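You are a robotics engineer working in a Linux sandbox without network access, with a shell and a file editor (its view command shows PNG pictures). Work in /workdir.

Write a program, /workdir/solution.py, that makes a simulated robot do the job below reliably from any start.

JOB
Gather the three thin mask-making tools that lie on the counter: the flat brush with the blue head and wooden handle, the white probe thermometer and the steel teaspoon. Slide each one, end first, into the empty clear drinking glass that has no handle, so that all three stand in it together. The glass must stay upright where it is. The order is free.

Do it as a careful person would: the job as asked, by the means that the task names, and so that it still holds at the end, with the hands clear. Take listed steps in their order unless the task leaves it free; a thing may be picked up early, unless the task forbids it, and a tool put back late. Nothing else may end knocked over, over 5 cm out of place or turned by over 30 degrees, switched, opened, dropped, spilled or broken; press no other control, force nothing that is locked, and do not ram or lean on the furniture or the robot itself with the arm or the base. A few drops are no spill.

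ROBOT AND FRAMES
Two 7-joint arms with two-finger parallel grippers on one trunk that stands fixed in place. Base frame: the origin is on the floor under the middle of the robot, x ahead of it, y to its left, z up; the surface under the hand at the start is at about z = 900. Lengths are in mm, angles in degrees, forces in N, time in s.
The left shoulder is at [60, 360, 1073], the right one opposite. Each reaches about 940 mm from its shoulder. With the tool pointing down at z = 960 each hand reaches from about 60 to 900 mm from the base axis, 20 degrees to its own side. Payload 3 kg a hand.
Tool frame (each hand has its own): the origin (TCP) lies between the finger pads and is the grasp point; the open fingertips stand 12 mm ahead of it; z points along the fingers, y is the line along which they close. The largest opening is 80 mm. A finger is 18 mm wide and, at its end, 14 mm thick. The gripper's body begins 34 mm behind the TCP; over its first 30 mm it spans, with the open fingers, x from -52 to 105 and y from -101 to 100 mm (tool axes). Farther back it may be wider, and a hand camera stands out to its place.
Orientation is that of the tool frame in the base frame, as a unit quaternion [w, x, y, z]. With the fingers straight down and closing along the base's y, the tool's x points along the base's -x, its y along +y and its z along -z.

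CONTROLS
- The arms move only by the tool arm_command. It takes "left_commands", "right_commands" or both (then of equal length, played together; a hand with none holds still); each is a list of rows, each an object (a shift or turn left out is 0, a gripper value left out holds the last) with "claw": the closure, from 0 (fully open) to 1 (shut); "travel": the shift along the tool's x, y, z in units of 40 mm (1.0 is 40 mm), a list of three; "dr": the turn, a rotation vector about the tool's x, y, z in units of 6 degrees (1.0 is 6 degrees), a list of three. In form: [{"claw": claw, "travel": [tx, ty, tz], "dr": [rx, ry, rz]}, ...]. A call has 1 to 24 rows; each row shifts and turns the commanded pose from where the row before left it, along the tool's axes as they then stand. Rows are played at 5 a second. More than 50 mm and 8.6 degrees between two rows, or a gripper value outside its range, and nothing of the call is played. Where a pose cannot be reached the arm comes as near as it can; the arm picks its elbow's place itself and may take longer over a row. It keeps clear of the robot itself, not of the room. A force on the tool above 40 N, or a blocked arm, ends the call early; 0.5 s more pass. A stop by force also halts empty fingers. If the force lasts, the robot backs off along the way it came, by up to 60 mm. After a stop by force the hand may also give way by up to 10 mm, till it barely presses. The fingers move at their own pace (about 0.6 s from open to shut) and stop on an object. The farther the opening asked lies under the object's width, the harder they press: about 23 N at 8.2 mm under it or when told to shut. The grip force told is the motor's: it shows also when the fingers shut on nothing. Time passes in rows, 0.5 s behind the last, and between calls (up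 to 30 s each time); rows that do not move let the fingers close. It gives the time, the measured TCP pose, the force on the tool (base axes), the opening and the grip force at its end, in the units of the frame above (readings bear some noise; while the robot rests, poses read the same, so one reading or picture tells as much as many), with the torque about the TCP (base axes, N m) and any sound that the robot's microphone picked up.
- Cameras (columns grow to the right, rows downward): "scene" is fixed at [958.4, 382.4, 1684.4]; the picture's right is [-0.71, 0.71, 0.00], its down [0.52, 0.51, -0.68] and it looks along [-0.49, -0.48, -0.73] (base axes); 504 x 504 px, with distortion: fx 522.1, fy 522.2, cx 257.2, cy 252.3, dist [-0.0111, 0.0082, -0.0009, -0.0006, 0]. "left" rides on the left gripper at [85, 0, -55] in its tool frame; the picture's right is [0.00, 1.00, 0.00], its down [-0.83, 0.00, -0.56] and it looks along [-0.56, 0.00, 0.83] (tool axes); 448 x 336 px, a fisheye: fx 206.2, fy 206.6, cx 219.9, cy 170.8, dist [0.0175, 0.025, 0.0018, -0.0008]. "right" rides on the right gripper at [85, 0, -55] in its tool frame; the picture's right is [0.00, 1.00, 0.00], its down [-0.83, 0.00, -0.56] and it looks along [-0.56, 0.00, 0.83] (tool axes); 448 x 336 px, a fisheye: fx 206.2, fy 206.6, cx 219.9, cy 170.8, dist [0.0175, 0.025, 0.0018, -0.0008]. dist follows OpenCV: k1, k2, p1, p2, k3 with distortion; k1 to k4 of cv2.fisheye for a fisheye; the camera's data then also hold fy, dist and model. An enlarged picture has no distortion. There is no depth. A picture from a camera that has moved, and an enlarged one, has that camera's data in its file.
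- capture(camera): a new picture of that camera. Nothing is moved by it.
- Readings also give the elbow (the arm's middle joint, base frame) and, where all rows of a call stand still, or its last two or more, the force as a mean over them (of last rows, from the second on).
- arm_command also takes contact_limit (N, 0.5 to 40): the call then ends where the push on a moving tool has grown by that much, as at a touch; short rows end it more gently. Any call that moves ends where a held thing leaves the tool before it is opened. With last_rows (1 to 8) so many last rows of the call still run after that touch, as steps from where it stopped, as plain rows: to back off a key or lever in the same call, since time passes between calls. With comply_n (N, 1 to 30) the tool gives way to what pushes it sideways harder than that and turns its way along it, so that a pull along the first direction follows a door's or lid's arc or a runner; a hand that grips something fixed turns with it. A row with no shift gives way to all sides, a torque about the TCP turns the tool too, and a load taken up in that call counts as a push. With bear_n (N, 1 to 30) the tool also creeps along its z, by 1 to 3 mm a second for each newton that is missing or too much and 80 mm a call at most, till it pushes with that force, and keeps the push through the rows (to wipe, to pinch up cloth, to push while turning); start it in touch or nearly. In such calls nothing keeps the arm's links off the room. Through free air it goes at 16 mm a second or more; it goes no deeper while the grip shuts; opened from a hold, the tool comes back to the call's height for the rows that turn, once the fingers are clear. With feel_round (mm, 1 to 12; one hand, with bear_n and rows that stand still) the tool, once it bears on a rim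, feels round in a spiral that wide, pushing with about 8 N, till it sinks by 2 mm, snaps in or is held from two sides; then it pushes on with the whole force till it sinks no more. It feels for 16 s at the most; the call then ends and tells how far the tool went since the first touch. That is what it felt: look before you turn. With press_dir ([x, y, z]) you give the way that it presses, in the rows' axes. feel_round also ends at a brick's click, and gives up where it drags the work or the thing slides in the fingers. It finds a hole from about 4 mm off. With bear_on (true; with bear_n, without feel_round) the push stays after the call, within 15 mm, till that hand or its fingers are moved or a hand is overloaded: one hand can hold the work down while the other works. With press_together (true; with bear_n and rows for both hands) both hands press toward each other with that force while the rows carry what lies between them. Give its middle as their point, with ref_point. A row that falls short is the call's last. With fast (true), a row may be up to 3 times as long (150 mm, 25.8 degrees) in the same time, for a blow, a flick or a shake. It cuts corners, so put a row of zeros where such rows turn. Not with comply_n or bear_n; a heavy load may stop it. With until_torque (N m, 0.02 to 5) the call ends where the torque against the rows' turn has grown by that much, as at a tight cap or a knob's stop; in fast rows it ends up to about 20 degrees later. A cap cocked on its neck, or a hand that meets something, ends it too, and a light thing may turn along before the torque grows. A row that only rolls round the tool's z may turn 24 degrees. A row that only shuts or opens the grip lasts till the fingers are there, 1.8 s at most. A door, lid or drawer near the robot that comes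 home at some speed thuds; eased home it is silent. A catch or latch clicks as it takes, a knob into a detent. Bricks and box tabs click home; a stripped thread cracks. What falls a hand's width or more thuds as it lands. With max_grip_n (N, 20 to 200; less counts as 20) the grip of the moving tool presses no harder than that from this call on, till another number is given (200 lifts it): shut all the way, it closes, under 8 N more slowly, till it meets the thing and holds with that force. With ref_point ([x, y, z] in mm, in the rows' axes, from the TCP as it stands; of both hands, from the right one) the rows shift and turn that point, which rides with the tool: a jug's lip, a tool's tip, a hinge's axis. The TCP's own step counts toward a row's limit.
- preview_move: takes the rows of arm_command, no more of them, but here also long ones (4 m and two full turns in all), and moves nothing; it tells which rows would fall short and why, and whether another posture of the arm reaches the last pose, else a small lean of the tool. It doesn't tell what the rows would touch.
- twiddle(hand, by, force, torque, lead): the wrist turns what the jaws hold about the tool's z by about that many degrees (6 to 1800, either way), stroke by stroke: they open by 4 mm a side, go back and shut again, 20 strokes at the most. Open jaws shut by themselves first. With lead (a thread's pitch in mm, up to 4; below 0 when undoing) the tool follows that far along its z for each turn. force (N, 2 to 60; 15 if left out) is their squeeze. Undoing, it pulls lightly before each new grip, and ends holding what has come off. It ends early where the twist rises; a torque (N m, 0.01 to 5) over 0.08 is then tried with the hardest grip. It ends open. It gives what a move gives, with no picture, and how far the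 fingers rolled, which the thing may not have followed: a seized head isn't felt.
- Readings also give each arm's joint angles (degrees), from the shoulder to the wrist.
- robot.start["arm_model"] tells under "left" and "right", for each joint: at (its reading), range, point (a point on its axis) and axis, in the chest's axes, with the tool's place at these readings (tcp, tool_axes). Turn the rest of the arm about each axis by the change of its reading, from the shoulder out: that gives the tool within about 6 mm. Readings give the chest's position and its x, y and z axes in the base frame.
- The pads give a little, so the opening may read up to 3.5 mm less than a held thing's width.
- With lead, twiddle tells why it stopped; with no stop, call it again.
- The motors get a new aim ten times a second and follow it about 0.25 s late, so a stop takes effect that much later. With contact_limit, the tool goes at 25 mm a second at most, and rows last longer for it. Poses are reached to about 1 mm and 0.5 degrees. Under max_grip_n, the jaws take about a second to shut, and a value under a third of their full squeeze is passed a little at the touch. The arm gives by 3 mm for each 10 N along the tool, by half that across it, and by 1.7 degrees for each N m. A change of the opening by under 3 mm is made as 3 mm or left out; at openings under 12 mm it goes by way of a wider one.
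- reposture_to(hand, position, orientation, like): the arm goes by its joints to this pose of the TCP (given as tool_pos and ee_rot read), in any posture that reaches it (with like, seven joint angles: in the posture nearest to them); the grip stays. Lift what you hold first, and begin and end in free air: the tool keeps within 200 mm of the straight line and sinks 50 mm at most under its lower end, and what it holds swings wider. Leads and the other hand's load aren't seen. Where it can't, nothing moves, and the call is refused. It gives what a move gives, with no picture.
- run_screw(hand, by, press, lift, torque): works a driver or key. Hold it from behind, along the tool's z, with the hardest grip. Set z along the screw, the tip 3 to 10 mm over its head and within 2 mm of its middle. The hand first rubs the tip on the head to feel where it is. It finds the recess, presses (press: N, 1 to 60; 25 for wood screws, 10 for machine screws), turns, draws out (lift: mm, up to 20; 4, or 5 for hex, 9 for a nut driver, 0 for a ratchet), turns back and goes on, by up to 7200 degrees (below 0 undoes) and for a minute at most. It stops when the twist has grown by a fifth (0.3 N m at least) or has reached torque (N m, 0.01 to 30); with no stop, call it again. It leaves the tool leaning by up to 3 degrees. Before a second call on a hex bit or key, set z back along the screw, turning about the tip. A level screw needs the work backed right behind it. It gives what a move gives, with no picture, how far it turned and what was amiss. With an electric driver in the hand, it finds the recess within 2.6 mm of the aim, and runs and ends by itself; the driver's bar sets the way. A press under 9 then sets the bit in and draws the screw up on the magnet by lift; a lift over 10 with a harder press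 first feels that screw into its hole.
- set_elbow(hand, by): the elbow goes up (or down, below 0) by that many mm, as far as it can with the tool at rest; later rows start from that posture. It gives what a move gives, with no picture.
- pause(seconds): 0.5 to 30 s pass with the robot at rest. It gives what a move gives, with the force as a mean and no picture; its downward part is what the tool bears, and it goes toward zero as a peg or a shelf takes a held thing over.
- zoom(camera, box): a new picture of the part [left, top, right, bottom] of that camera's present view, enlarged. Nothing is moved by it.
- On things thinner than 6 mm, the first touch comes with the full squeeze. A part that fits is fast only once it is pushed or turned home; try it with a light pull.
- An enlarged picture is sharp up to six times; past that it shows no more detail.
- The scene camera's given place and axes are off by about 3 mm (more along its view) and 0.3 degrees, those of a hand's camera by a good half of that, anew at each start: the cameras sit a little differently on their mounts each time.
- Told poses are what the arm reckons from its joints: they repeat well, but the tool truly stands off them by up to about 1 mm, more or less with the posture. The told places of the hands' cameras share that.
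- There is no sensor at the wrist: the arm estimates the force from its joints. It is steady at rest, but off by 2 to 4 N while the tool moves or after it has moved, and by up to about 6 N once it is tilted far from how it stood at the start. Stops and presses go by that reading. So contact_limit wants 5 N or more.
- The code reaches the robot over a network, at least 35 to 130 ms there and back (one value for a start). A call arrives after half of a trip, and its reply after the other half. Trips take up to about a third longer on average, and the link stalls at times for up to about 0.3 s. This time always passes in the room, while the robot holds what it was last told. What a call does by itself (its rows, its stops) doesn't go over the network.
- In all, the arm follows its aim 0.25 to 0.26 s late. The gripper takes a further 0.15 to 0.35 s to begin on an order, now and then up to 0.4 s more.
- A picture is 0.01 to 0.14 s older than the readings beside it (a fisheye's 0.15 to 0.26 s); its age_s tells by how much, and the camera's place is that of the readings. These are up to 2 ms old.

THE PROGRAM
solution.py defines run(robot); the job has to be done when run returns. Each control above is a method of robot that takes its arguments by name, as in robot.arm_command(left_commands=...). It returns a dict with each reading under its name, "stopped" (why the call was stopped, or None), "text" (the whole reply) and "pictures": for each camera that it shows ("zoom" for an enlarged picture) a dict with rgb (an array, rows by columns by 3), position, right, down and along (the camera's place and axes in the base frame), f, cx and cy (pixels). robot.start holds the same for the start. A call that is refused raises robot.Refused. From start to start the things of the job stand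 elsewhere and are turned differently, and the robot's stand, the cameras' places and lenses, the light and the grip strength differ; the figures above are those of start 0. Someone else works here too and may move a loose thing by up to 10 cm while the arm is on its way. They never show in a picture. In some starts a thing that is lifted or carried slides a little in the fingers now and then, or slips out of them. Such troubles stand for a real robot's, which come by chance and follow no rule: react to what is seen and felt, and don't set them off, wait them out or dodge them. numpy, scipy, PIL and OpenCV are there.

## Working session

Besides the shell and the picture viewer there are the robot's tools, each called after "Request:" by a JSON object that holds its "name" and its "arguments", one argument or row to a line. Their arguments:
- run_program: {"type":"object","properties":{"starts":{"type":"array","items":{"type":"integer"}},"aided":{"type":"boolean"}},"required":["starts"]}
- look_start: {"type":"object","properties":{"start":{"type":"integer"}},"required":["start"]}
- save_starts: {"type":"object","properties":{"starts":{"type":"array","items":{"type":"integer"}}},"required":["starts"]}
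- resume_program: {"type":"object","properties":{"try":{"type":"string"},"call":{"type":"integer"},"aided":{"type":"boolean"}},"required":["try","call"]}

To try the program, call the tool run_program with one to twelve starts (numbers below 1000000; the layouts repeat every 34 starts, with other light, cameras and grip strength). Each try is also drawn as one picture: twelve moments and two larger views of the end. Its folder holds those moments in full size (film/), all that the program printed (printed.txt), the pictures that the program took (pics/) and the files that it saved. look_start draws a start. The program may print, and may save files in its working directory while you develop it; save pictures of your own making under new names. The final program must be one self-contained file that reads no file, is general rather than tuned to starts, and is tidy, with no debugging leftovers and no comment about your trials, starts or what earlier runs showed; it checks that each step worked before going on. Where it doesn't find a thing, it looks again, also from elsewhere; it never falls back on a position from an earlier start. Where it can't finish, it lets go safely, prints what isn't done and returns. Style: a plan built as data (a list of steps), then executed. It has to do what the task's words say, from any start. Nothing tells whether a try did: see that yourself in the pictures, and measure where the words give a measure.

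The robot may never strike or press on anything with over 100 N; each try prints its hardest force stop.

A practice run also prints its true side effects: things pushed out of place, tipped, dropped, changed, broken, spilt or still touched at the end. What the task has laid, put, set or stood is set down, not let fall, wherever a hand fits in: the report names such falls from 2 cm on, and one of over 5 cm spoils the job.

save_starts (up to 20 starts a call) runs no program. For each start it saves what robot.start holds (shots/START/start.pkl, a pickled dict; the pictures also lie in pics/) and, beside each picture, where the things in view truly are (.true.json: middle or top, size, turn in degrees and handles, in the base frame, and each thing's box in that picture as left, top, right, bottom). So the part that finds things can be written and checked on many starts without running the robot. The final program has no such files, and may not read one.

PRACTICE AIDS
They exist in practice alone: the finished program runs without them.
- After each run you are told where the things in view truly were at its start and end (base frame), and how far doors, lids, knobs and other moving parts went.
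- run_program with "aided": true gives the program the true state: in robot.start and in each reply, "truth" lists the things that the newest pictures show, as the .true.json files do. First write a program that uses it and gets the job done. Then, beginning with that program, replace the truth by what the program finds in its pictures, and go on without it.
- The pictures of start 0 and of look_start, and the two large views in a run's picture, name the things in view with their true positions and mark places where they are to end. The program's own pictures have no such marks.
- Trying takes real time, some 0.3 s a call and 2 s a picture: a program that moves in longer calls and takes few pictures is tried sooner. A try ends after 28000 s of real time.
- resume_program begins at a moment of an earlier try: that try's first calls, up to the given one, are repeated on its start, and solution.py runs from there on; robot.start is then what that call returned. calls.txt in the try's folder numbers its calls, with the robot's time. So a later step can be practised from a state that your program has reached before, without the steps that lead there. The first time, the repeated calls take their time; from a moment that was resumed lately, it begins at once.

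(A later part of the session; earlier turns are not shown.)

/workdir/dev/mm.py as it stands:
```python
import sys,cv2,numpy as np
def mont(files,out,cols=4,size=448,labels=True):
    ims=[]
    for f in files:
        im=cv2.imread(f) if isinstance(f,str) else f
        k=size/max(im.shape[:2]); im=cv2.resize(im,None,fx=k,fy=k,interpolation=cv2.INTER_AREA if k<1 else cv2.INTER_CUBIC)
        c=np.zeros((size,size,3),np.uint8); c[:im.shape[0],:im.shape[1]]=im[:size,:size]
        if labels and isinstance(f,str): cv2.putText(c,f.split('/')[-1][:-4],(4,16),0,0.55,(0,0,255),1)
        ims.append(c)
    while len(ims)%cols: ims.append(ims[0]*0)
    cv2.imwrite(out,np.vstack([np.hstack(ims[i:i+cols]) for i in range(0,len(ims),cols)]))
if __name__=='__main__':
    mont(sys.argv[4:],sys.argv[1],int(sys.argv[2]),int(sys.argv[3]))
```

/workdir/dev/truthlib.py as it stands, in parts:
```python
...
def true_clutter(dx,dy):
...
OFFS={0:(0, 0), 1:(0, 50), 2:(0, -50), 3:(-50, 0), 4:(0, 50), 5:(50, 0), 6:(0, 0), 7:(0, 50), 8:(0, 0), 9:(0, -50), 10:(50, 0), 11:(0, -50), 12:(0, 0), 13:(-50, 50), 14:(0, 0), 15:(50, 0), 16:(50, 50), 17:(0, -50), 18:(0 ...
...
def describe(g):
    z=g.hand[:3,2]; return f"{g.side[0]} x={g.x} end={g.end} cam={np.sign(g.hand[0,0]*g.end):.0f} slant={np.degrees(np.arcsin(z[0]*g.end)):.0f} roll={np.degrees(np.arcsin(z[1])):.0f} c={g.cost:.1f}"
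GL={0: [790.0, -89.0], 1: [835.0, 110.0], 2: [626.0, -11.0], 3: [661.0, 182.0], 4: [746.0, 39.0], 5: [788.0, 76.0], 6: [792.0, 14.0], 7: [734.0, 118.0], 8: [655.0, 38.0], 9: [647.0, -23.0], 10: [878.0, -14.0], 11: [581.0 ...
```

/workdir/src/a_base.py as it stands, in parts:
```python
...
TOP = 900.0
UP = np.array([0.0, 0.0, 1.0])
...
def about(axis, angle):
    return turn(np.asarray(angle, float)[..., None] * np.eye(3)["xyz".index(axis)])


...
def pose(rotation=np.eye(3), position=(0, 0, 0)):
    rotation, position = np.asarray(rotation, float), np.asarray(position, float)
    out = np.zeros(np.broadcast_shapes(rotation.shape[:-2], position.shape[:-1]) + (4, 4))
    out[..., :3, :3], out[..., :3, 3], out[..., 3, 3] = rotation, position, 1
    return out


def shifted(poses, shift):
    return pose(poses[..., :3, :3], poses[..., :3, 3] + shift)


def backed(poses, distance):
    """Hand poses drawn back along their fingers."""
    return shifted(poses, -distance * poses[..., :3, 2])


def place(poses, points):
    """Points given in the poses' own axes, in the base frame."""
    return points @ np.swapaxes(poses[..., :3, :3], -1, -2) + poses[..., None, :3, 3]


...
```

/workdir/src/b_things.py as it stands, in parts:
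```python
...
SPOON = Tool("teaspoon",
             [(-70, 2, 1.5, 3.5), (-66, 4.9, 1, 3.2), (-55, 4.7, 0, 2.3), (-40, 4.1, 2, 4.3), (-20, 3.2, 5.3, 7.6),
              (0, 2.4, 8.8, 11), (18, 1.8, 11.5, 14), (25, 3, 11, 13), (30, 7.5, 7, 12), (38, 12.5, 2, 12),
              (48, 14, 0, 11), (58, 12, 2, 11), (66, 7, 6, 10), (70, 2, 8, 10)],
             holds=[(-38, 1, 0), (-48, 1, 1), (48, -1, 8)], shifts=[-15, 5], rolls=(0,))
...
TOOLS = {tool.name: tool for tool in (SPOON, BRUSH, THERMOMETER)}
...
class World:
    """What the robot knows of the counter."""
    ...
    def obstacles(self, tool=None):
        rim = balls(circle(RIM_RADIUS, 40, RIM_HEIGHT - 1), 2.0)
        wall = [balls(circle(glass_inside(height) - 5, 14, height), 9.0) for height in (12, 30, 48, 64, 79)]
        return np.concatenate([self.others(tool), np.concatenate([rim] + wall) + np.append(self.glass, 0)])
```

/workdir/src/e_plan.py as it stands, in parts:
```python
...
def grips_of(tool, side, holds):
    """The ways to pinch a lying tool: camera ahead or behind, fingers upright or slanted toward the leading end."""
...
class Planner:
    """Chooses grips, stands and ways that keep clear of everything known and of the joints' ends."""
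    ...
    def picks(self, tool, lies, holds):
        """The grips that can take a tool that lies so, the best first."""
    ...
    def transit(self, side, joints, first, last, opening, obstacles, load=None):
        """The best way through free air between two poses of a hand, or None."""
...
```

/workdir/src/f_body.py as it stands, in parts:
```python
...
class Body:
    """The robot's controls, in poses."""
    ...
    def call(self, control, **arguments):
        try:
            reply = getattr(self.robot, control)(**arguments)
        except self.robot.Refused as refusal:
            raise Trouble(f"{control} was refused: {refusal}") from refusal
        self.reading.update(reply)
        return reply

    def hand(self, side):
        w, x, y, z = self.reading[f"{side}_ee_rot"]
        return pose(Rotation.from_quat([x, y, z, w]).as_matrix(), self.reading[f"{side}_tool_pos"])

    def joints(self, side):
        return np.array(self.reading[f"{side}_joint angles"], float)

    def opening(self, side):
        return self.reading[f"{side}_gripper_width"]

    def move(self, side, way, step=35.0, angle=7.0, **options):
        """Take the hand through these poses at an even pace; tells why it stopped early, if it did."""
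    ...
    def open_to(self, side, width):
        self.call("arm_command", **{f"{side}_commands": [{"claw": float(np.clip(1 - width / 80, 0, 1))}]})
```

Request:
{"name": "run_program", "arguments": {
  "starts": [4],
  "aided": true
}}

```text
start 4: the program ran to its end; ended at 138 s after 95 calls; force stops 0; side effects: none; picture: runs/005_start4/film.png
truly, at the start (base frame, mm): flat brush middle [628.0, -40.0, 906.0], turned -81.0 degrees; tumbler middle [746.0, 39.0, 946.0], turned 22.0 degrees; probe thermometer middle [722.0, -285.0, 907.0], turned -145.0 degrees; teaspoon middle [611.0, 232.0, 907.0], turned 7.0 degrees
truly, at the end (base frame, mm): flat brush middle [722.0, 63.0, 998.0], turned 120.0 degrees; tumbler middle [746.0, 39.0, 946.0], turned 22.0 degrees; probe thermometer middle [714.0, 33.0, 991.0], turned -5.0 degrees; teaspoon middle [626.0, 335.0, 907.0], turned -9.0 degrees
truly, parts that move: left cupboard door turns from 0 (shut) to 108 (open) degrees: 0 at the start, 0 to 0 on the way, 0 at the end; inner ring knob turns from 0 (shut) to 150 (open) degrees: 0 at the start, 0 to 0 on the way, 0 at the end; blender speed dial turns from 0 (shut) to 100 (open) degrees: 0 at the start, 0 to 0 on the way, 0 at the end; right cupboard door turns from 0 (shut) to 108 (open) degrees: 0 at the start, 0 to 0 on the way, 0 at the end; outer ring knob turns from 0 (shut) to 150 (open) degrees: 0 at the start, 0 to 0 on the way, 0 at the end
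]}
  travel right None [ 22.4 -44.4 -30.9 125.3   4.6  79.2 -60.8] 95.3
probe thermometer r x=-60 end=1 cam=1 slant=10 roll=0 c=0.8 10.373081213326717
  travel right None [ 25.   48.6 -25.3  60.4  14.   83.1 -31.4] 107.0
    hover {'name': 'probe thermometer', 'centre': [722.0, -285.0, 907.0], 'size': [196.0, 24.0, 15.0], 'yaw': -145.0, 'tilt': 0, 'foot_top_z': [900.0, 915.0]}
  touch stopped in row 5 (right hand): the force on the tool changed by as much as was asked; the commanded pose now lies on the row's line, as far along as the tool got [ 0.8  0.8 -0.3] [0.4, 0.6, 0.4]
  at [-0.7 -0.2 -0.2] [1.3, -0.6, -0.1]
  width 23.4 24.0 27.9
  lift None 23.4
    lifted {'name': 'probe thermometer', 'centre': [723.0, -286.0, 948.0], 'size': [196.0, 24.0, 15.0], 'yaw': -145.0, 'tilt': 0, 'foot_top_z': [940.0, 956.0]}
   expect [ 722. -286.  940.]
  travel right None [   9.4   34.4   12.2   74.2   69.9   76.3 -116.6] 123.0
    over {'name': 'probe thermometer', 'centre': [720.0, 39.0, 1111.0], 'size': [196.0, 24.0, 15.0], 'yaw': -17.0, 'tilt': 83, 'foot_top_z': [1012.0, 1209.0]}
   expect [[ 719.   42. 1110.]] lean 13.0 165.0 w 23.4
  slide None [ 0.9 -1.2 -0. ] [-0.3, -0.7, -0.4]
  down stopped in row 3 (right hand): the force on the tool changed by as much as was asked; the commanded pose now lies on the row's line, as far along as the tool got [ 0.6 -1.1 -0.2] [0.2, 0.4, 0.7]
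    in {'name': 'tumbler', 'centre': [746.0, 39.0, 946.0], 'size': [80.0, 78.0, 92.0], 'yaw': 22.0, 'tilt': 0, 'foot_top_z': [900.0, 992.0]}
    in {'name': 'probe thermometer', 'centre': [738.0, 32.0, 1004.0], 'size': [196.0, 24.0, 15.0], 'yaw': -17.0, 'tilt': 79, 'foot_top_z': [907.0, 1101.0]}
   expect [[ 738.   34. 1002.]] lean 20.0 165.0 w 23.4
    released {'name': 'flat brush', 'centre': [722.0, 63.0, 998.0], 'size': [206.0, 36.0, 11.0], 'yaw': 120.0, 'tilt': 54, 'foot_top_z': [910.0, 1086.0], 'handles': [[733.0, 44.0, 966.0]]}
    released {'name': 'tumbler', 'centre': [746.0, 39.0, 946.0], 'size': [80.0, 78.0, 92.0], 'yaw': 22.0, 'tilt': 0, 'foot_top_z': [900.0, 992.0]}
    released {'name': 'probe thermometer', 'centre': [714.0, 33.0, 991.0], 'size': [196.0, 24.0, 15.0], 'yaw': -5.0, 'tilt': 51, 'foot_top_z': [909.0, 1072.0]}
    released {'name': 'teaspoon', 'centre': [626.0, 335.0, 907.0], 'size': [140.0, 29.0, 14.0], 'yaw': -9.0, 'tilt': 18, 'foot_top_z': [896.0, 919.0], 'handles': [[607.0, 338.0, 907.0]]}
  travel right None [-14.5 -35.4  -8.2 124.2  24.8  84.9 -79.4] 137.4
```

```bash
cd /workdir; d=runs/005_start4; head -42 $d/printed.txt | cut -c1-250 | sed "s/'size': \[[^]]*\], //; s/'handles.*//; s/'name': //"; python3 dev/mm.py dev/v.png 5 380 $d/1a_s.png $d/1b_s.png $d/1c_s.png $d/2b_s.png $d/2c_s.png $d/1a_l.png $d/1b_l.png $d/1c_l.png $d/2b_l.png $d/2c_l.png
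```

```text
  travel left None [ 14.3 -41.1 -26.1 125.9   7.5  78.  -61.7] 2.5
  travel right None [ 13.9 -41.2 -26.3 125.4  10.3  79.5 -66.2] 5.2
teaspoon l x=-48 end=1 cam=1 slant=0 roll=0 c=1.0 9.368873744663041
  travel left None [  46.4    2.3  -31.7  130.3    1.5   48.3 -159.4] 19.7
    hover {'teaspoon', 'centre': [611.0, 232.0, 907.0], 'yaw': 7.0, 'tilt': 0, 'foot_top_z': [900.0, 914.0], 
  touch stopped in row 5 (left hand): the force on the tool changed by as much as was asked; the commanded pose now lies on the row's line, as far along as the tool got [-0.4 -0.7  0.2] [1.1, -2.7, 0.6]
  at [ 0.6 -0.2  0.3] [-0.1, -1.3, 1.4]
  width 0.0 9.436363636363637 21.7
  lift None 0.0
    lifted {'teaspoon', 'centre': [626.0, 335.0, 907.0], 'yaw': -9.0, 'tilt': 18, 'foot_top_z': [896.0, 919.0], 
   expect [611. 232. 940.]
  travel left None [ 35.5  28.  -14.9  88.8 104.7  26.3 -96.4] 34.0
    over {'teaspoon', 'centre': [626.0, 335.0, 907.0], 'yaw': -9.0, 'tilt': 18, 'foot_top_z': [896.0, 919.0], 
   expect [[ 782.   40. 1078.]] lean 23.0 -16.0 w 0.0
  slide None [-0.9  0.4 -0.9] [-0.2, -4.6, -3.9]
  down None [-1.  -0.  -9.2] [-0.3, -4.3, -3.9]
    in {'tumbler', 'centre': [746.0, 39.0, 946.0], 'yaw': 22.0, 'tilt': 0, 'foot_top_z': [900.0, 992.0]}
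    in {'teaspoon', 'centre': [626.0, 335.0, 907.0], 'yaw': -9.0, 'tilt': 18, 'foot_top_z': [896.0, 919.0], 
   expect [[761.  48. 962.]] lean 30.0 -15.0 w 0.0
    released {'tumbler', 'centre': [746.0, 39.0, 946.0], 'yaw': 22.0, 'tilt': 0, 'foot_top_z': [900.0, 992.0]}
    released {'teaspoon', 'centre': [626.0, 335.0, 907.0], 'yaw': -9.0, 'tilt': 18, 'foot_top_z': [896.0, 919.0], 
  travel left None [  9.2 -39.1 -22.8 125.2  10.4  78.9 -63.9] 48.4
flat brush r x=53 end=-1 cam=-1 slant=10 roll=0 c=0.8 3.7185346863967355
  travel right None [ 32.4  19.1 -11.7 107.4  17.2  53.2 -87.8] 60.2
    hover {'flat brush', 'centre': [628.0, -40.0, 906.0], 'yaw': -81.0, 'tilt': 0, 'foot_top_z': [900.0, 911.0], 
  touch stopped in row 5 (right hand): the force on the tool changed by as much as was asked; the commanded pose now lies on the row's line, as far along as the tool got [ 0.  -0.2 -0.1] [0.7, -0.1, 1.4]
  at [ 0.  -0.5  0. ] [-0.4, -1.4, 1.0]
  width 35.5 35.0 27.7
  lift None 35.5
    lifted {'flat brush', 'centre': [627.0, -40.0, 945.0], 'yaw': -80.0, 'tilt': 0, 'foot_top_z': [939.0, 951.0], 
   expect [627. -41. 939.]
  travel right None [32.5 27.4 -9.  82.1 72.9 57.8 72.2] 79.4
    over {'flat brush', 'centre': [717.0, 67.0, 1110.0], 'yaw': 120.0, 'tilt': 72, 'foot_top_z': [1008.0, 1211.0], 
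   expect [[ 716.   67. 1111.]] lean 21.0 120.0 w 35.5
  slide stopped in row 20 (right hand): the force on the tool changed by as much as was asked; the commanded pose now lies on the row's line, as far along as the tool got [-1.1  0.6  3.5] [1.1, 0.5, 1.3]
  down stopped in row 3 (right hand): the force on the tool changed by as much as was asked; the commanded pose now lies on the row's line, as far along as the tool got [-0.4 -0.3  3.4] [-1.2, 1.5, 0.5]
    in {'flat brush', 'centre': [721.0, 53.0, 1006.0], 'yaw': 120.0, 'tilt': 66, 'foot_top_z': [908.0, 1103.0], 
    in {'tumbler', 'centre': [746.0, 39.0, 946.0], 'yaw': 22.0, 'tilt': 0, 'foot_top_z': [900.0, 992.0]}
   expect [[ 720.   53. 1007.]] lean 28.0 120.0 w 35.5
    released {'flat brush', 'centre': [724.0, 64.0, 998.0], 'yaw': 120.0, 'tilt': 58, 'foot_top_z': [907.0, 1089.0], 
    released {'tumbler', 'centre': [746.0, 39.0, 946.0], 'yaw': 22.0, 'tilt': 0, 'foot_top_z': [900.0, 992.0]}
    released {'teaspoon', 'centre': [626.0, 335.0, 907.0], 'yaw': -9.0, 'tilt': 18, 'foot_top_z': [896.0, 919.0], 
```

View /workdir/dev/v.png

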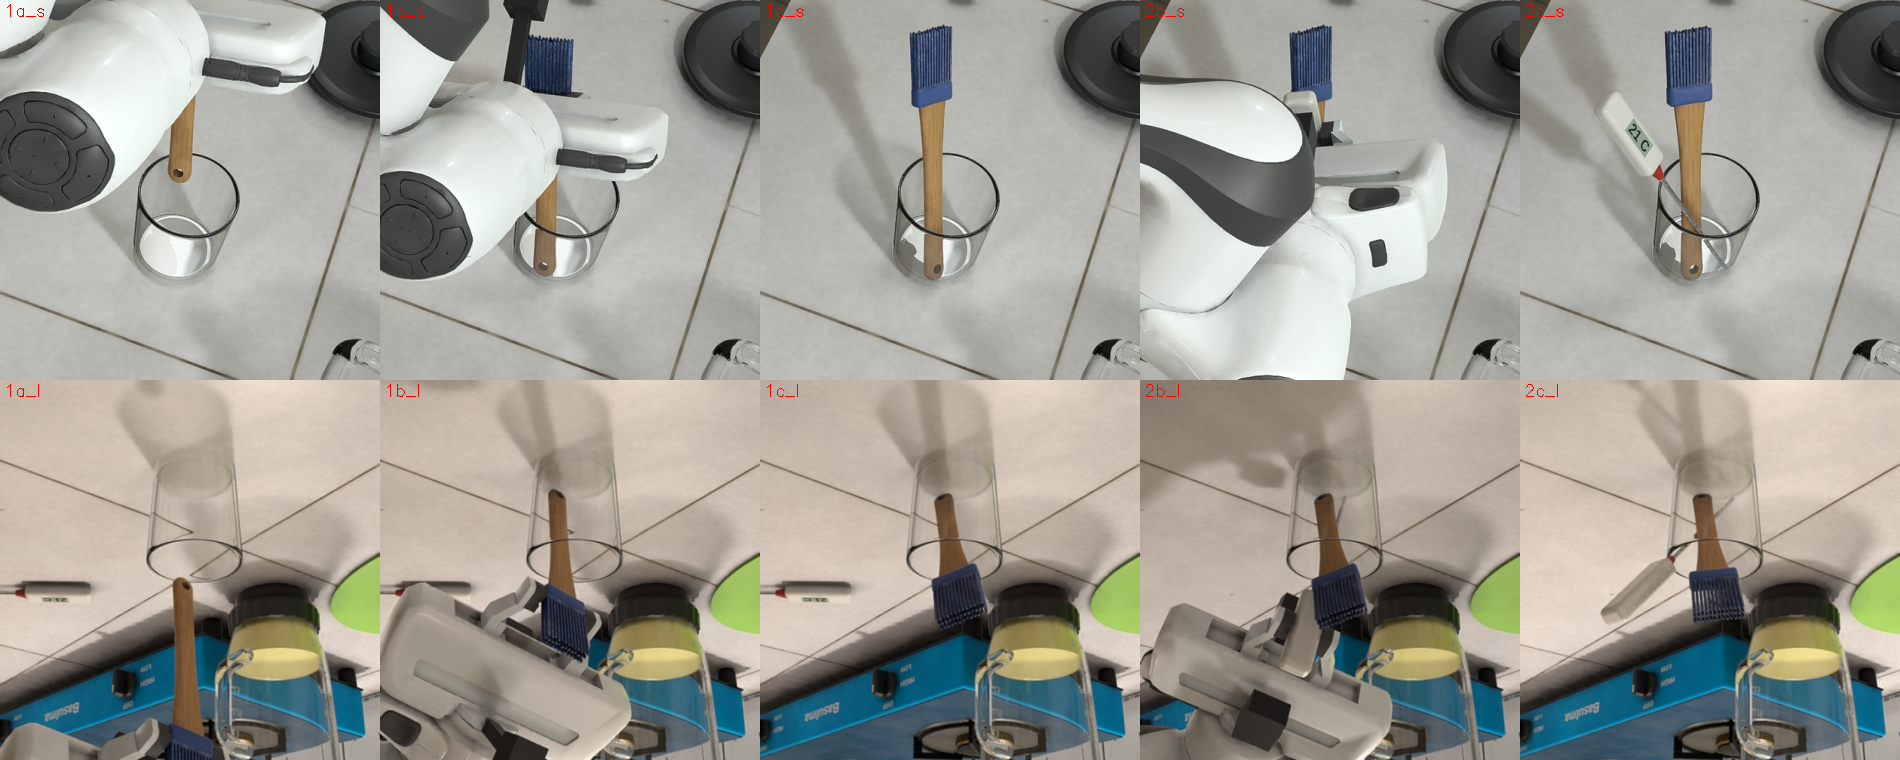

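```bash
cd /workdir; cat > dev/g_try2.py <<'E'
def run(robot):
    body=Body(robot); st=robot.start
    T={t['name']:t for t in st['truth']}
    s=[k for k,v in GL.items() if v==T['tumbler']['centre'][:2]][0]
    w=World(); w.glass=np.array([*T['tumbler']['centre'][:2],TOP]); w.clutter=true_clutter(*OFFS[s]); w.edge=np.array([535.+OFFS[s][0],0])
    for n in TOOLS: w.lying[n]=pose(about('z',T[n]['yaw']),[*T[n]['centre'][:2],TOP])
    P=Planner(st,w); tool=SPOON; side='left'
    def tr():
        t=[t for t in body.reading['truth'] if t['name']==tool.name][0]; return t
    def rep(tag,g):
        t=tr(); f=body.hand(side)@np.linalg.inv(g.hand)
        print('   ',tag,'w',body.opening(side),'d',(f[:3,:3].T@(np.array(t['centre'])-place(f,np.array([[0,0,7.]]))[0])).round(0),'dtilt',round(t['tilt']-np.degrees(np.arccos(f[2,2]))),t['foot_top_z'])
    def travel(side,goal,opening,load=None,tool=None,**k):
        way=P.transit(side,body.joints(side),body.hand(side),goal,opening,w.obstacles(tool),load)
        return body.move(side,way,**k)
    home=pose(about('z',TEST_YAW),[680,400,TOP])
    for x,end,cam,slant in TESTS:
        t=tr()
        if t['tilt']>5: print('flipped',t); return
        lies=pose(about('z',t['yaw']),[*t['centre'][:2],TOP])
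        g=[g for g in grips_of(tool,side,[(x,end,0)]) if np.sign(g.hand[0,0]*g.end)==cam and abs(np.degrees(np.arcsin(g.hand[0,2]*end))-slant)<1][0]
        print(describe(g),'expected width',round(g.width,1))
        h=lies@g.hand
        body.open_to(side,g.opening)
        travel(side,backed(h,40),g.opening,tool=tool)
        body.move(side,backed(h,4),step=20)
        r=body.move(side,shifted(h,-4*UP),step=2,contact_limit=6)
        z=body.hand(side)[2,3]-h[2,3]
        body.move(side,shifted(h,(z+0.2)*UP))
        body.open_to(side,0); rep(f'shut {z:.1f}',g)
        r=body.move(side,shifted(h,40*UP),step=15); rep(f'lift {r}',g)
        if body.opening(side)<1: continue
        a=body.hand(side)
        up=pose(about('z',TEST_YAW)@about('y',end*60),[680,400,TOP+75])@g.hand
        r=body.move(side,[shifted(a,60*UP),up],step=25,angle=6); rep(f'up {r}',g)
        r=body.move(side,shifted(up,-25*UP),step=3,contact_limit=6); rep(f'press {r is not None} {body.hand(side)[2,3]-up[2,3]:.0f}',g)
        body.move(side,[up,shifted(home@g.hand,40*UP),shifted(home@g.hand,4*UP)],step=25,angle=6)
        body.open_to(side,g.opening); body.move(side,backed(body.hand(side),40))
TEST_YAW=0
TESTS=[(-20,1,1,0),(-20,1,1,20),(-20,1,1,30),(-20,1,-1,20),(48,-1,-1,0),(48,-1,-1,-12),(10,-1,-1,0),(-30,1,1,0),(-30,1,1,20),(-38,1,1,0),(-38,1,1,20)]
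E
cat src/a_base.py src/b_things.py src/c_arm.py src/e_plan.py src/f_body.py dev/geo.py dev/truthlib.py dev/g_try2.py > solution.py
```

```text
(no output)
```

Request:
{"name": "run_program", "arguments": {
  "starts": [10,21],
  "aided": true
}}

```text
start 10: the program crashed; ended at 24 s after 14 calls; force stops 0; side effects: none; picture: runs/006_start10/film.png
truly, at the start (base frame, mm): flat brush middle [653.0, -138.0, 906.0], turned 81.0 degrees; tumbler middle [878.0, -14.0, 946.0], turned 104.0 degrees; probe thermometer middle [861.0, -283.0, 907.0], turned -79.0 degrees; teaspoon middle [707.0, 258.0, 907.0], turned 3.0 degrees; blender lid middle [905.0, 250.0, 922.0], turned -90.0 degrees
truly, at the end (base frame, mm): flat brush middle [653.0, -138.0, 906.0], turned 81.0 degrees; tumbler middle [878.0, -14.0, 946.0], turned 104.0 degrees; probe thermometer middle [861.0, -283.0, 907.0], turned -79.0 degrees; teaspoon middle [641.0, 376.0, 907.0], turned 2.0 degrees; blender lid middle [905.0, 250.0, 922.0], turned -90.0 degrees; piece of avocado middle [921.0, 566.0, 917.0], turned -150.0 degrees; piece of avocado middle [915.0, 613.0, 915.0], turned -70.0 degrees; piece of avocado middle [972.0, 555.0, 917.0], turned 60.0 degrees; side plate middle [950.0, 590.0, 910.0], turned -90.0 degrees; piece of avocado middle [955.0, 595.0, 917.0], turned -15.0 degrees; piece of avocado middle [996.0, 585.0, 917.0], turned -80.0 degrees; piece of avocado middle [964.0, 633.0, 919.0], turned 140.0 degrees; small glass cup middle [1070.0, 373.0, 925.0], turned -90.0 degrees
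truly, parts that move: left cupboard door turns from 0 (shut) to 108 (open) degrees: 0 at the start, 0 to 0 on the way, 0 at the end
l x=-20 end=1 cam=1 slant=0 roll=0 c=0.0 expected width 7.1
    shut -0.1 w 6.5 d [-0. -1. -0.] dtilt 0 [900.0, 914.0]
    lift None w 6.5 d [-0. -1. -0.] dtilt 1 [940.0, 955.0]
    up the arm fell short w 6.5 d [ 1. -1.  1.] dtilt 0 [928.0, 1037.0]
    press True -7 w 6.5 d [ 1. -1. -0.] dtilt 0 [915.0, 1029.0]
l x=-20 end=1 cam=1 slant=20 roll=0 c=1.7 expected width 7.1
Traceback (most recent call last):
  File "solution.py", line 684, in run
    travel(side,backed(h,40),g.opening,tool=tool)
    ~~~~~~^^^^^^^^^^^^^^^^^^^^^^^^^^^^^^^^^^^^^^^
  File "solution.py", line 674, in travel
    return body.move(side,way,**k)
           ~~~~~~~~~^^^^^^^^^^^^^^
  File "solution.py", line 584, in move
    way = refined(np.concatenate([self.hand(side)[None], np.reshape(way, (-1, 4, 4))]), step / 8, angle / 8)
                                                         ~~~~~~~~~~^^^^^^^^^^^^^^^^^
ValueError: cannot reshape array of size 1 into shape (4,4)

start 21: the program crashed; ended at 16 s after 9 calls; force stops 0; side effects: none; picture: runs/006_start21/film.png
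truly, at the start (base frame, mm): flat brush middle [700.0, -242.0, 906.0], turned -171.0 degrees; tumbler middle [789.0, 58.0, 946.0], turned -137.0 degrees; probe thermometer middle [683.0, -371.0, 907.0], turned -35.0 degrees; teaspoon middle [674.0, 418.0, 907.0], turned -21.0 degrees; blender lid middle [855.0, 300.0, 922.0], turned -90.0 degrees
truly, at the end (base frame, mm): flat brush middle [700.0, -242.0, 906.0], turned -171.0 degrees; tumbler middle [789.0, 58.0, 946.0], turned -137.0 degrees; probe thermometer middle [683.0, -371.0, 907.0], turned -35.0 degrees; teaspoon middle [668.0, 415.0, 907.0], turned -23.0 degrees; blender lid middle [855.0, 300.0, 922.0], turned -90.0 degrees; piece of avocado middle [871.0, 616.0, 917.0], turned -150.0 degrees; piece of avocado middle [865.0, 662.0, 915.0], turned -70.0 degrees; piece of avocado middle [922.0, 605.0, 917.0], turned 60.0 degrees; side plate middle [900.0, 640.0, 910.0], turned -90.0 degrees; piece of avocado middle [905.0, 645.0, 917.0], turned -15.0 degrees; piece of avocado middle [946.0, 635.0, 917.0], turned -80.0 degrees; small glass cup middle [1020.0, 423.0, 925.0], turned -90.0 degrees; piece of avocado middle [914.0, 683.0, 919.0], turned 140.0 degrees
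truly, parts that move: left cupboard door turns from 0 (shut) to 108 (open) degrees: 0 at the start, 0 to 0 on the way, 0 at the end
l x=-20 end=1 cam=1 slant=0 roll=0 c=0.0 expected width 7.1
    shut -0.2 w 6.6 d [-0. -0.  0.] dtilt 1 [900.0, 915.0]
    lift stopped in row 3 (left hand): the held thing left the tool; the commanded pose is now the measured one w 0.0 d [ -4.  -5. -40.] dtilt 3 [899.0, 915.0]
l x=-20 end=1 cam=1 slant=20 roll=0 c=1.7 expected width 7.1
Traceback (most recent call last):
  File "solution.py", line 684, in run
    travel(side,backed(h,40),g.opening,tool=tool)
    ~~~~~~^^^^^^^^^^^^^^^^^^^^^^^^^^^^^^^^^^^^^^^
  File "solution.py", line 674, in travel
    return body.move(side,way,**k)
           ~~~~~~~~~^^^^^^^^^^^^^^
  File "solution.py", line 584, in move
    way = refined(np.concatenate([self.hand(side)[None], np.reshape(way, (-1, 4, 4))]), step / 8, angle / 8)
                                                         ~~~~~~~~~~^^^^^^^^^^^^^^^^^
ValueError: cannot reshape array of size 1 into shape (4,4)
```

```bash
cd /workdir; for d in $(ls -d runs/* | tail -2); do echo $d; cut -c1-150 $d/printed.txt; done
```

```text
runs/006_start10
l x=-20 end=1 cam=1 slant=0 roll=0 c=0.0 expected width 7.1
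    shut -0.1 w 6.5 d [-0. -1. -0.] dtilt 0 [900.0, 914.0]
    lift None w 6.5 d [-0. -1. -0.] dtilt 1 [940.0, 955.0]
    up the arm fell short w 6.5 d [ 1. -1.  1.] dtilt 0 [928.0, 1037.0]
    press True -7 w 6.5 d [ 1. -1. -0.] dtilt 0 [915.0, 1029.0]
l x=-20 end=1 cam=1 slant=20 roll=0 c=1.7 expected width 7.1
Traceback (most recent call last):
  File "solution.py", line 684, in run
    travel(side,backed(h,40),g.opening,tool=tool)
    ~~~~~~^^^^^^^^^^^^^^^^^^^^^^^^^^^^^^^^^^^^^^^
  File "solution.py", line 674, in travel
    return body.move(side,way,**k)
           ~~~~~~~~~^^^^^^^^^^^^^^
  File "solution.py", line 584, in move
    way = refined(np.concatenate([self.hand(side)[None], np.reshape(way, (-1, 4, 4))]), step / 8, angle / 8)
                                                         ~~~~~~~~~~^^^^^^^^^^^^^^^^^
ValueError: cannot reshape array of size 1 into shape (4,4)
runs/006_start21
l x=-20 end=1 cam=1 slant=0 roll=0 c=0.0 expected width 7.1
    shut -0.2 w 6.6 d [-0. -0.  0.] dtilt 1 [900.0, 915.0]
    lift stopped in row 3 (left hand): the held thing left the tool; the commanded pose is now the measured one w 0.0 d [ -4.  -5. -40.] dtilt 3 [899.
l x=-20 end=1 cam=1 slant=20 roll=0 c=1.7 expected width 7.1
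Traceback (most recent call last):
  File "solution.py", line 684, in run
    travel(side,backed(h,40),g.opening,tool=tool)
    ~~~~~~^^^^^^^^^^^^^^^^^^^^^^^^^^^^^^^^^^^^^^^
  File "solution.py", line 674, in travel
    return body.move(side,way,**k)
           ~~~~~~~~~^^^^^^^^^^^^^^
  File "solution.py", line 584, in move
    way = refined(np.concatenate([self.hand(side)[None], np.reshape(way, (-1, 4, 4))]), step / 8, angle / 8)
                                                         ~~~~~~~~~~^^^^^^^^^^^^^^^^^
ValueError: cannot reshape array of size 1 into shape (4,4)
```

```bash
cd /workdir; sed -i 's/^TEST_YAW=0/TEST_YAW=75/; s/\[680,400,TOP\]/[660,400,TOP]/; s/\[680,400,TOP+75\]/[660,400,TOP+75]/' dev/g_try2.py
python3 - <<'E'
s=open('/workdir/dev/g_try2.py').read()
s=s.replace("        return body.move(side,way,**k)","        return body.move(side,goal if way is None else way,**k)")
s=s.replace("def run(robot):\n","def run(robot):\n    try: run2(robot)\n    except Exception as e: print('EXC',repr(e))\n    print('\\n'*1500)\ndef run2(robot):\n")
open('/workdir/dev/g_try2.py','w').write(s)
E
cat src/a_base.py src/b_things.py src/c_arm.py src/e_plan.py src/f_body.py dev/geo.py dev/truthlib.py dev/g_try2.py > solution.py
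```

```text
(no output)
```

Request:
{"name": "run_program", "arguments": {
  "starts": [16,18],
  "aided": true
}}

```text
start 16: the program ran to its end; ended at 12 s after 7 calls; force stops 0; side effects: none; picture: runs/007_start16/film.png
truly, at the start (base frame, mm): flat brush middle [782.0, -264.0, 906.0], turned 83.0 degrees; tumbler middle [701.0, 77.0, 946.0], turned 163.0 degrees; probe thermometer middle [621.0, -103.0, 907.0], turned 93.0 degrees; teaspoon middle [623.0, 422.0, 907.0], turned 59.0 degrees
truly, at the end (base frame, mm): flat brush middle [782.0, -264.0, 906.0], turned 83.0 degrees; tumbler middle [701.0, 77.0, 946.0], turned 163.0 degrees; probe thermometer middle [621.0, -103.0, 907.0], turned 93.0 degrees; teaspoon middle [633.0, 373.0, 907.0], turned 57.0 degrees; blender lid middle [905.0, 300.0, 922.0], turned -90.0 degrees; piece of avocado middle [921.0, 616.0, 917.0], turned -150.0 degrees; piece of avocado middle [915.0, 662.0, 915.0], turned -70.0 degrees; piece of avocado middle [972.0, 605.0, 917.0], turned 60.0 degrees; side plate middle [950.0, 640.0, 910.0], turned -90.0 degrees; piece of avocado middle [955.0, 645.0, 917.0], turned -15.0 degrees; left cupboard door middle [629.0, 409.0, 506.0], turned to 0.0 degrees (shut 0.0, open 108.0); piece of avocado middle [996.0, 635.0, 917.0], turned -80.0 degrees
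truly, parts that move: left cupboard door turns from 0 (shut) to 108 (open) degrees: 0 at the start, 0 to 0 on the way, 0 at the end
l x=-20 end=1 cam=1 slant=0 roll=0 c=0.0 expected width 7.1
    shut -0.1 w 0.0 d [-38. -35.   0.] dtilt 18 [896.0, 919.0]
    lift None w 0.0 d [-36. -34. -39.] dtilt 18 [896.0, 919.0]
flipped {'name': 'teaspoon', 'centre': [633.0, 373.0, 907.0], 'size': [140.0, 29.0, 14.0], 'yaw': 57.0, 'tilt': 18, 'foot_top_z': [896.0, 919.0], 'handles': [[623.0, 357.0, 907.0]]}

start 18: the program ran to its end; ended at 10 s after 7 calls; force stops 0; side effects: none; picture: runs/007_start18/film.png
truly, at the start (base frame, mm): flat brush middle [793.0, -242.0, 906.0], turned 75.0 degrees; tumbler middle [679.0, 58.0, 946.0], turned 85.0 degrees; probe thermometer middle [605.0, -318.0, 907.0], turned 138.0 degrees; teaspoon middle [730.0, 409.0, 907.0], turned 91.0 degrees
truly, at the end (base frame, mm): flat brush middle [793.0, -242.0, 906.0], turned 75.0 degrees; tumbler middle [679.0, 58.0, 946.0], turned 85.0 degrees; probe thermometer middle [605.0, -318.0, 907.0], turned 138.0 degrees; teaspoon middle [678.0, 370.0, 907.0], turned 97.0 degrees; blender lid middle [855.0, 300.0, 922.0], turned -90.0 degrees; piece of avocado middle [871.0, 616.0, 917.0], turned -150.0 degrees; piece of avocado middle [922.0, 605.0, 917.0], turned 60.0 degrees; small glass cup middle [1020.0, 423.0, 925.0], turned -90.0 degrees; side plate middle [900.0, 640.0, 910.0], turned -90.0 degrees; piece of avocado middle [865.0, 663.0, 915.0], turned -70.0 degrees; piece of avocado middle [905.0, 645.0, 917.0], turned -15.0 degrees; piece of avocado middle [946.0, 635.0, 917.0], turned -80.0 degrees; piece of avocado middle [914.0, 683.0, 919.0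], turned 140.0 degrees; blender speed dial middle [1157.0, 282.0, 985.0], turned to 0.0 degrees (shut 0.0, open 100.0)
truly, parts that move: blender speed dial turns from 0 (shut) to 100 (open) degrees: 0 at the start, 0 to 0 on the way, 0 at the end; left cupboard door turns from 0 (shut) to 108 (open) degrees: 0 at the start, 0 to 0 on the way, 0 at the end
l x=-20 end=1 cam=1 slant=0 roll=0 c=0.0 expected width 7.1
    shut -0.1 w 0.0 d [-38.  53.   0.] dtilt 18 [896.0, 919.0]
    lift None w 0.0 d [-39.  52. -36.] dtilt 18 [896.0, 919.0]
flipped {'name': 'teaspoon', 'centre': [678.0, 370.0, 907.0], 'size': [140.0, 29.0, 14.0], 'yaw': 97.0, 'tilt': 18, 'foot_top_z': [896.0, 919.0], 'handles': [[681.0, 351.0, 907.0]]}
```

```bash
cd /workdir; for d in $(ls -d runs/* | tail -2); do echo $d; grep . $d/printed.txt | cut -c1-130; done
```

```text
runs/007_start16
l x=-20 end=1 cam=1 slant=0 roll=0 c=0.0 expected width 7.1
    shut -0.1 w 0.0 d [-38. -35.   0.] dtilt 18 [896.0, 919.0]
    lift None w 0.0 d [-36. -34. -39.] dtilt 18 [896.0, 919.0]
flipped {'name': 'teaspoon', 'centre': [633.0, 373.0, 907.0], 'size': [140.0, 29.0, 14.0], 'yaw': 57.0, 'tilt': 18, 'foot_top_z': 
runs/007_start18
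l x=-20 end=1 cam=1 slant=0 roll=0 c=0.0 expected width 7.1
    shut -0.1 w 0.0 d [-38.  53.   0.] dtilt 18 [896.0, 919.0]
    lift None w 0.0 d [-39.  52. -36.] dtilt 18 [896.0, 919.0]
flipped {'name': 'teaspoon', 'centre': [678.0, 370.0, 907.0], 'size': [140.0, 29.0, 14.0], 'yaw': 97.0, 'tilt': 18, 'foot_top_z': 
```

```bash
cd /workdir; cat > dev/g_try2.py <<'E'
def run(robot):
    try: run2(robot)
    except Exception as e:
        import traceback; print(traceback.format_exc())
    print('\n'*1500)
def run2(robot):
    body=Body(robot); st=robot.start
    T={t['name']:t for t in st['truth']}
    s=[k for k,v in GL.items() if v==T['tumbler']['centre'][:2]][0]
    w=World(); w.glass=np.array([*T['tumbler']['centre'][:2],TOP]); w.clutter=true_clutter(*OFFS[s]); w.edge=np.array([535.+OFFS[s][0],0])
    for n in TOOLS: w.lying[n]=pose(about('z',T[n]['yaw']),[*T[n]['centre'][:2],TOP])
    P=Planner(st,w); tool=SPOON; side='left'; rng=np.random.default_rng(s)
    def tr():
        t=[t for t in body.reading['truth'] if t['name']==tool.name][0]; return t
    def rep(tag,g):
        t=tr(); f=body.hand(side)@np.linalg.inv(g.hand)
        print(tag,'w',body.opening(side),'d',(f[:3,:3].T@(np.array(t['centre'])-place(f,np.array([[0,0,7.]]))[0])).round(0).astype(int),'t',round(t['tilt']-np.degrees(np.arccos(f[2,2]))),end=' | ')
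    def travel(side,goal,opening,load=None,tool=None,**k):
        way=P.transit(side,body.joints(side),body.hand(side),goal,opening,w.obstacles(tool),load)
        return body.move(side,goal if way is None else way,**k)
    x,end,slant,mode=TESTS[s]; print(s,TESTS[s])
    home=pose(about('z',T[tool.name]['yaw']),[680,330,TOP])
    for i in range(8):
        t=tr()
        lies=pose(about('z',t['yaw']),[*t['centre'][:2],TOP])
        gs=[g for g in P.picks(tool,lies,[(x,end,0)]) if g.side==side and abs(np.degrees(np.arcsin(g.hand[0,2]*end))-slant)<1]
        g=gs[0]
        print('flipped' if t['tilt']>5 else '',end=' ')
        h=lies@pose(position=[0,rng.uniform(-2,2),0])@g.hand
        body.open_to(side,g.opening)
        travel(side,backed(h,30),g.opening,tool=tool)
        body.move(side,backed(h,4),step=20)
        r=body.move(side,shifted(h,-4*UP),step=2,contact_limit=6)
        z=body.hand(side)[2,3]-h[2,3]
        body.move(side,shifted(h,(z+0.3)*UP))
        if mode=='plain': body.open_to(side,0)
        if mode=='soft': body.call('arm_command',left_commands=[{'claw':1.0}],max_grip_n=20)
        if mode=='ramp':
            body.call('arm_command',left_commands=[{'claw':float(1-v/80)} for v in np.linspace(g.opening,max(0,g.width-9),14)])
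        if mode=='stage':
            body.open_to(side,g.width+1.5); print('(',body.opening(side),')',end=''); body.open_to(side,g.width-3)
        rep(f'shut',g)
        r=body.move(side,shifted(h,30*UP),step=15); rep(f'lift {"LEFT" if r else ""}',g)
        if body.opening(side)>0.7:
            body.move(side,[shifted(home@g.hand,30*UP),shifted(home@g.hand,3*UP)],step=25,angle=6)
        body.open_to(side,g.opening); body.move(side,backed(body.hand(side),30)); print()
TESTS={16:(-20,1,0,'soft'),18:(-20,1,0,'ramp'),9:(48,-1,0,'plain'),11:(48,-1,0,'soft'),13:(8,-1,0,'soft'),14:(-45,1,0,'soft'),27:(-20,1,0,'stage'),23:(-35,1,20,'soft')}
E
cat src/a_base.py src/b_things.py src/c_arm.py src/e_plan.py src/f_body.py dev/geo.py dev/truthlib.py dev/g_try2.py > solution.py
```

```text
(no output)
```

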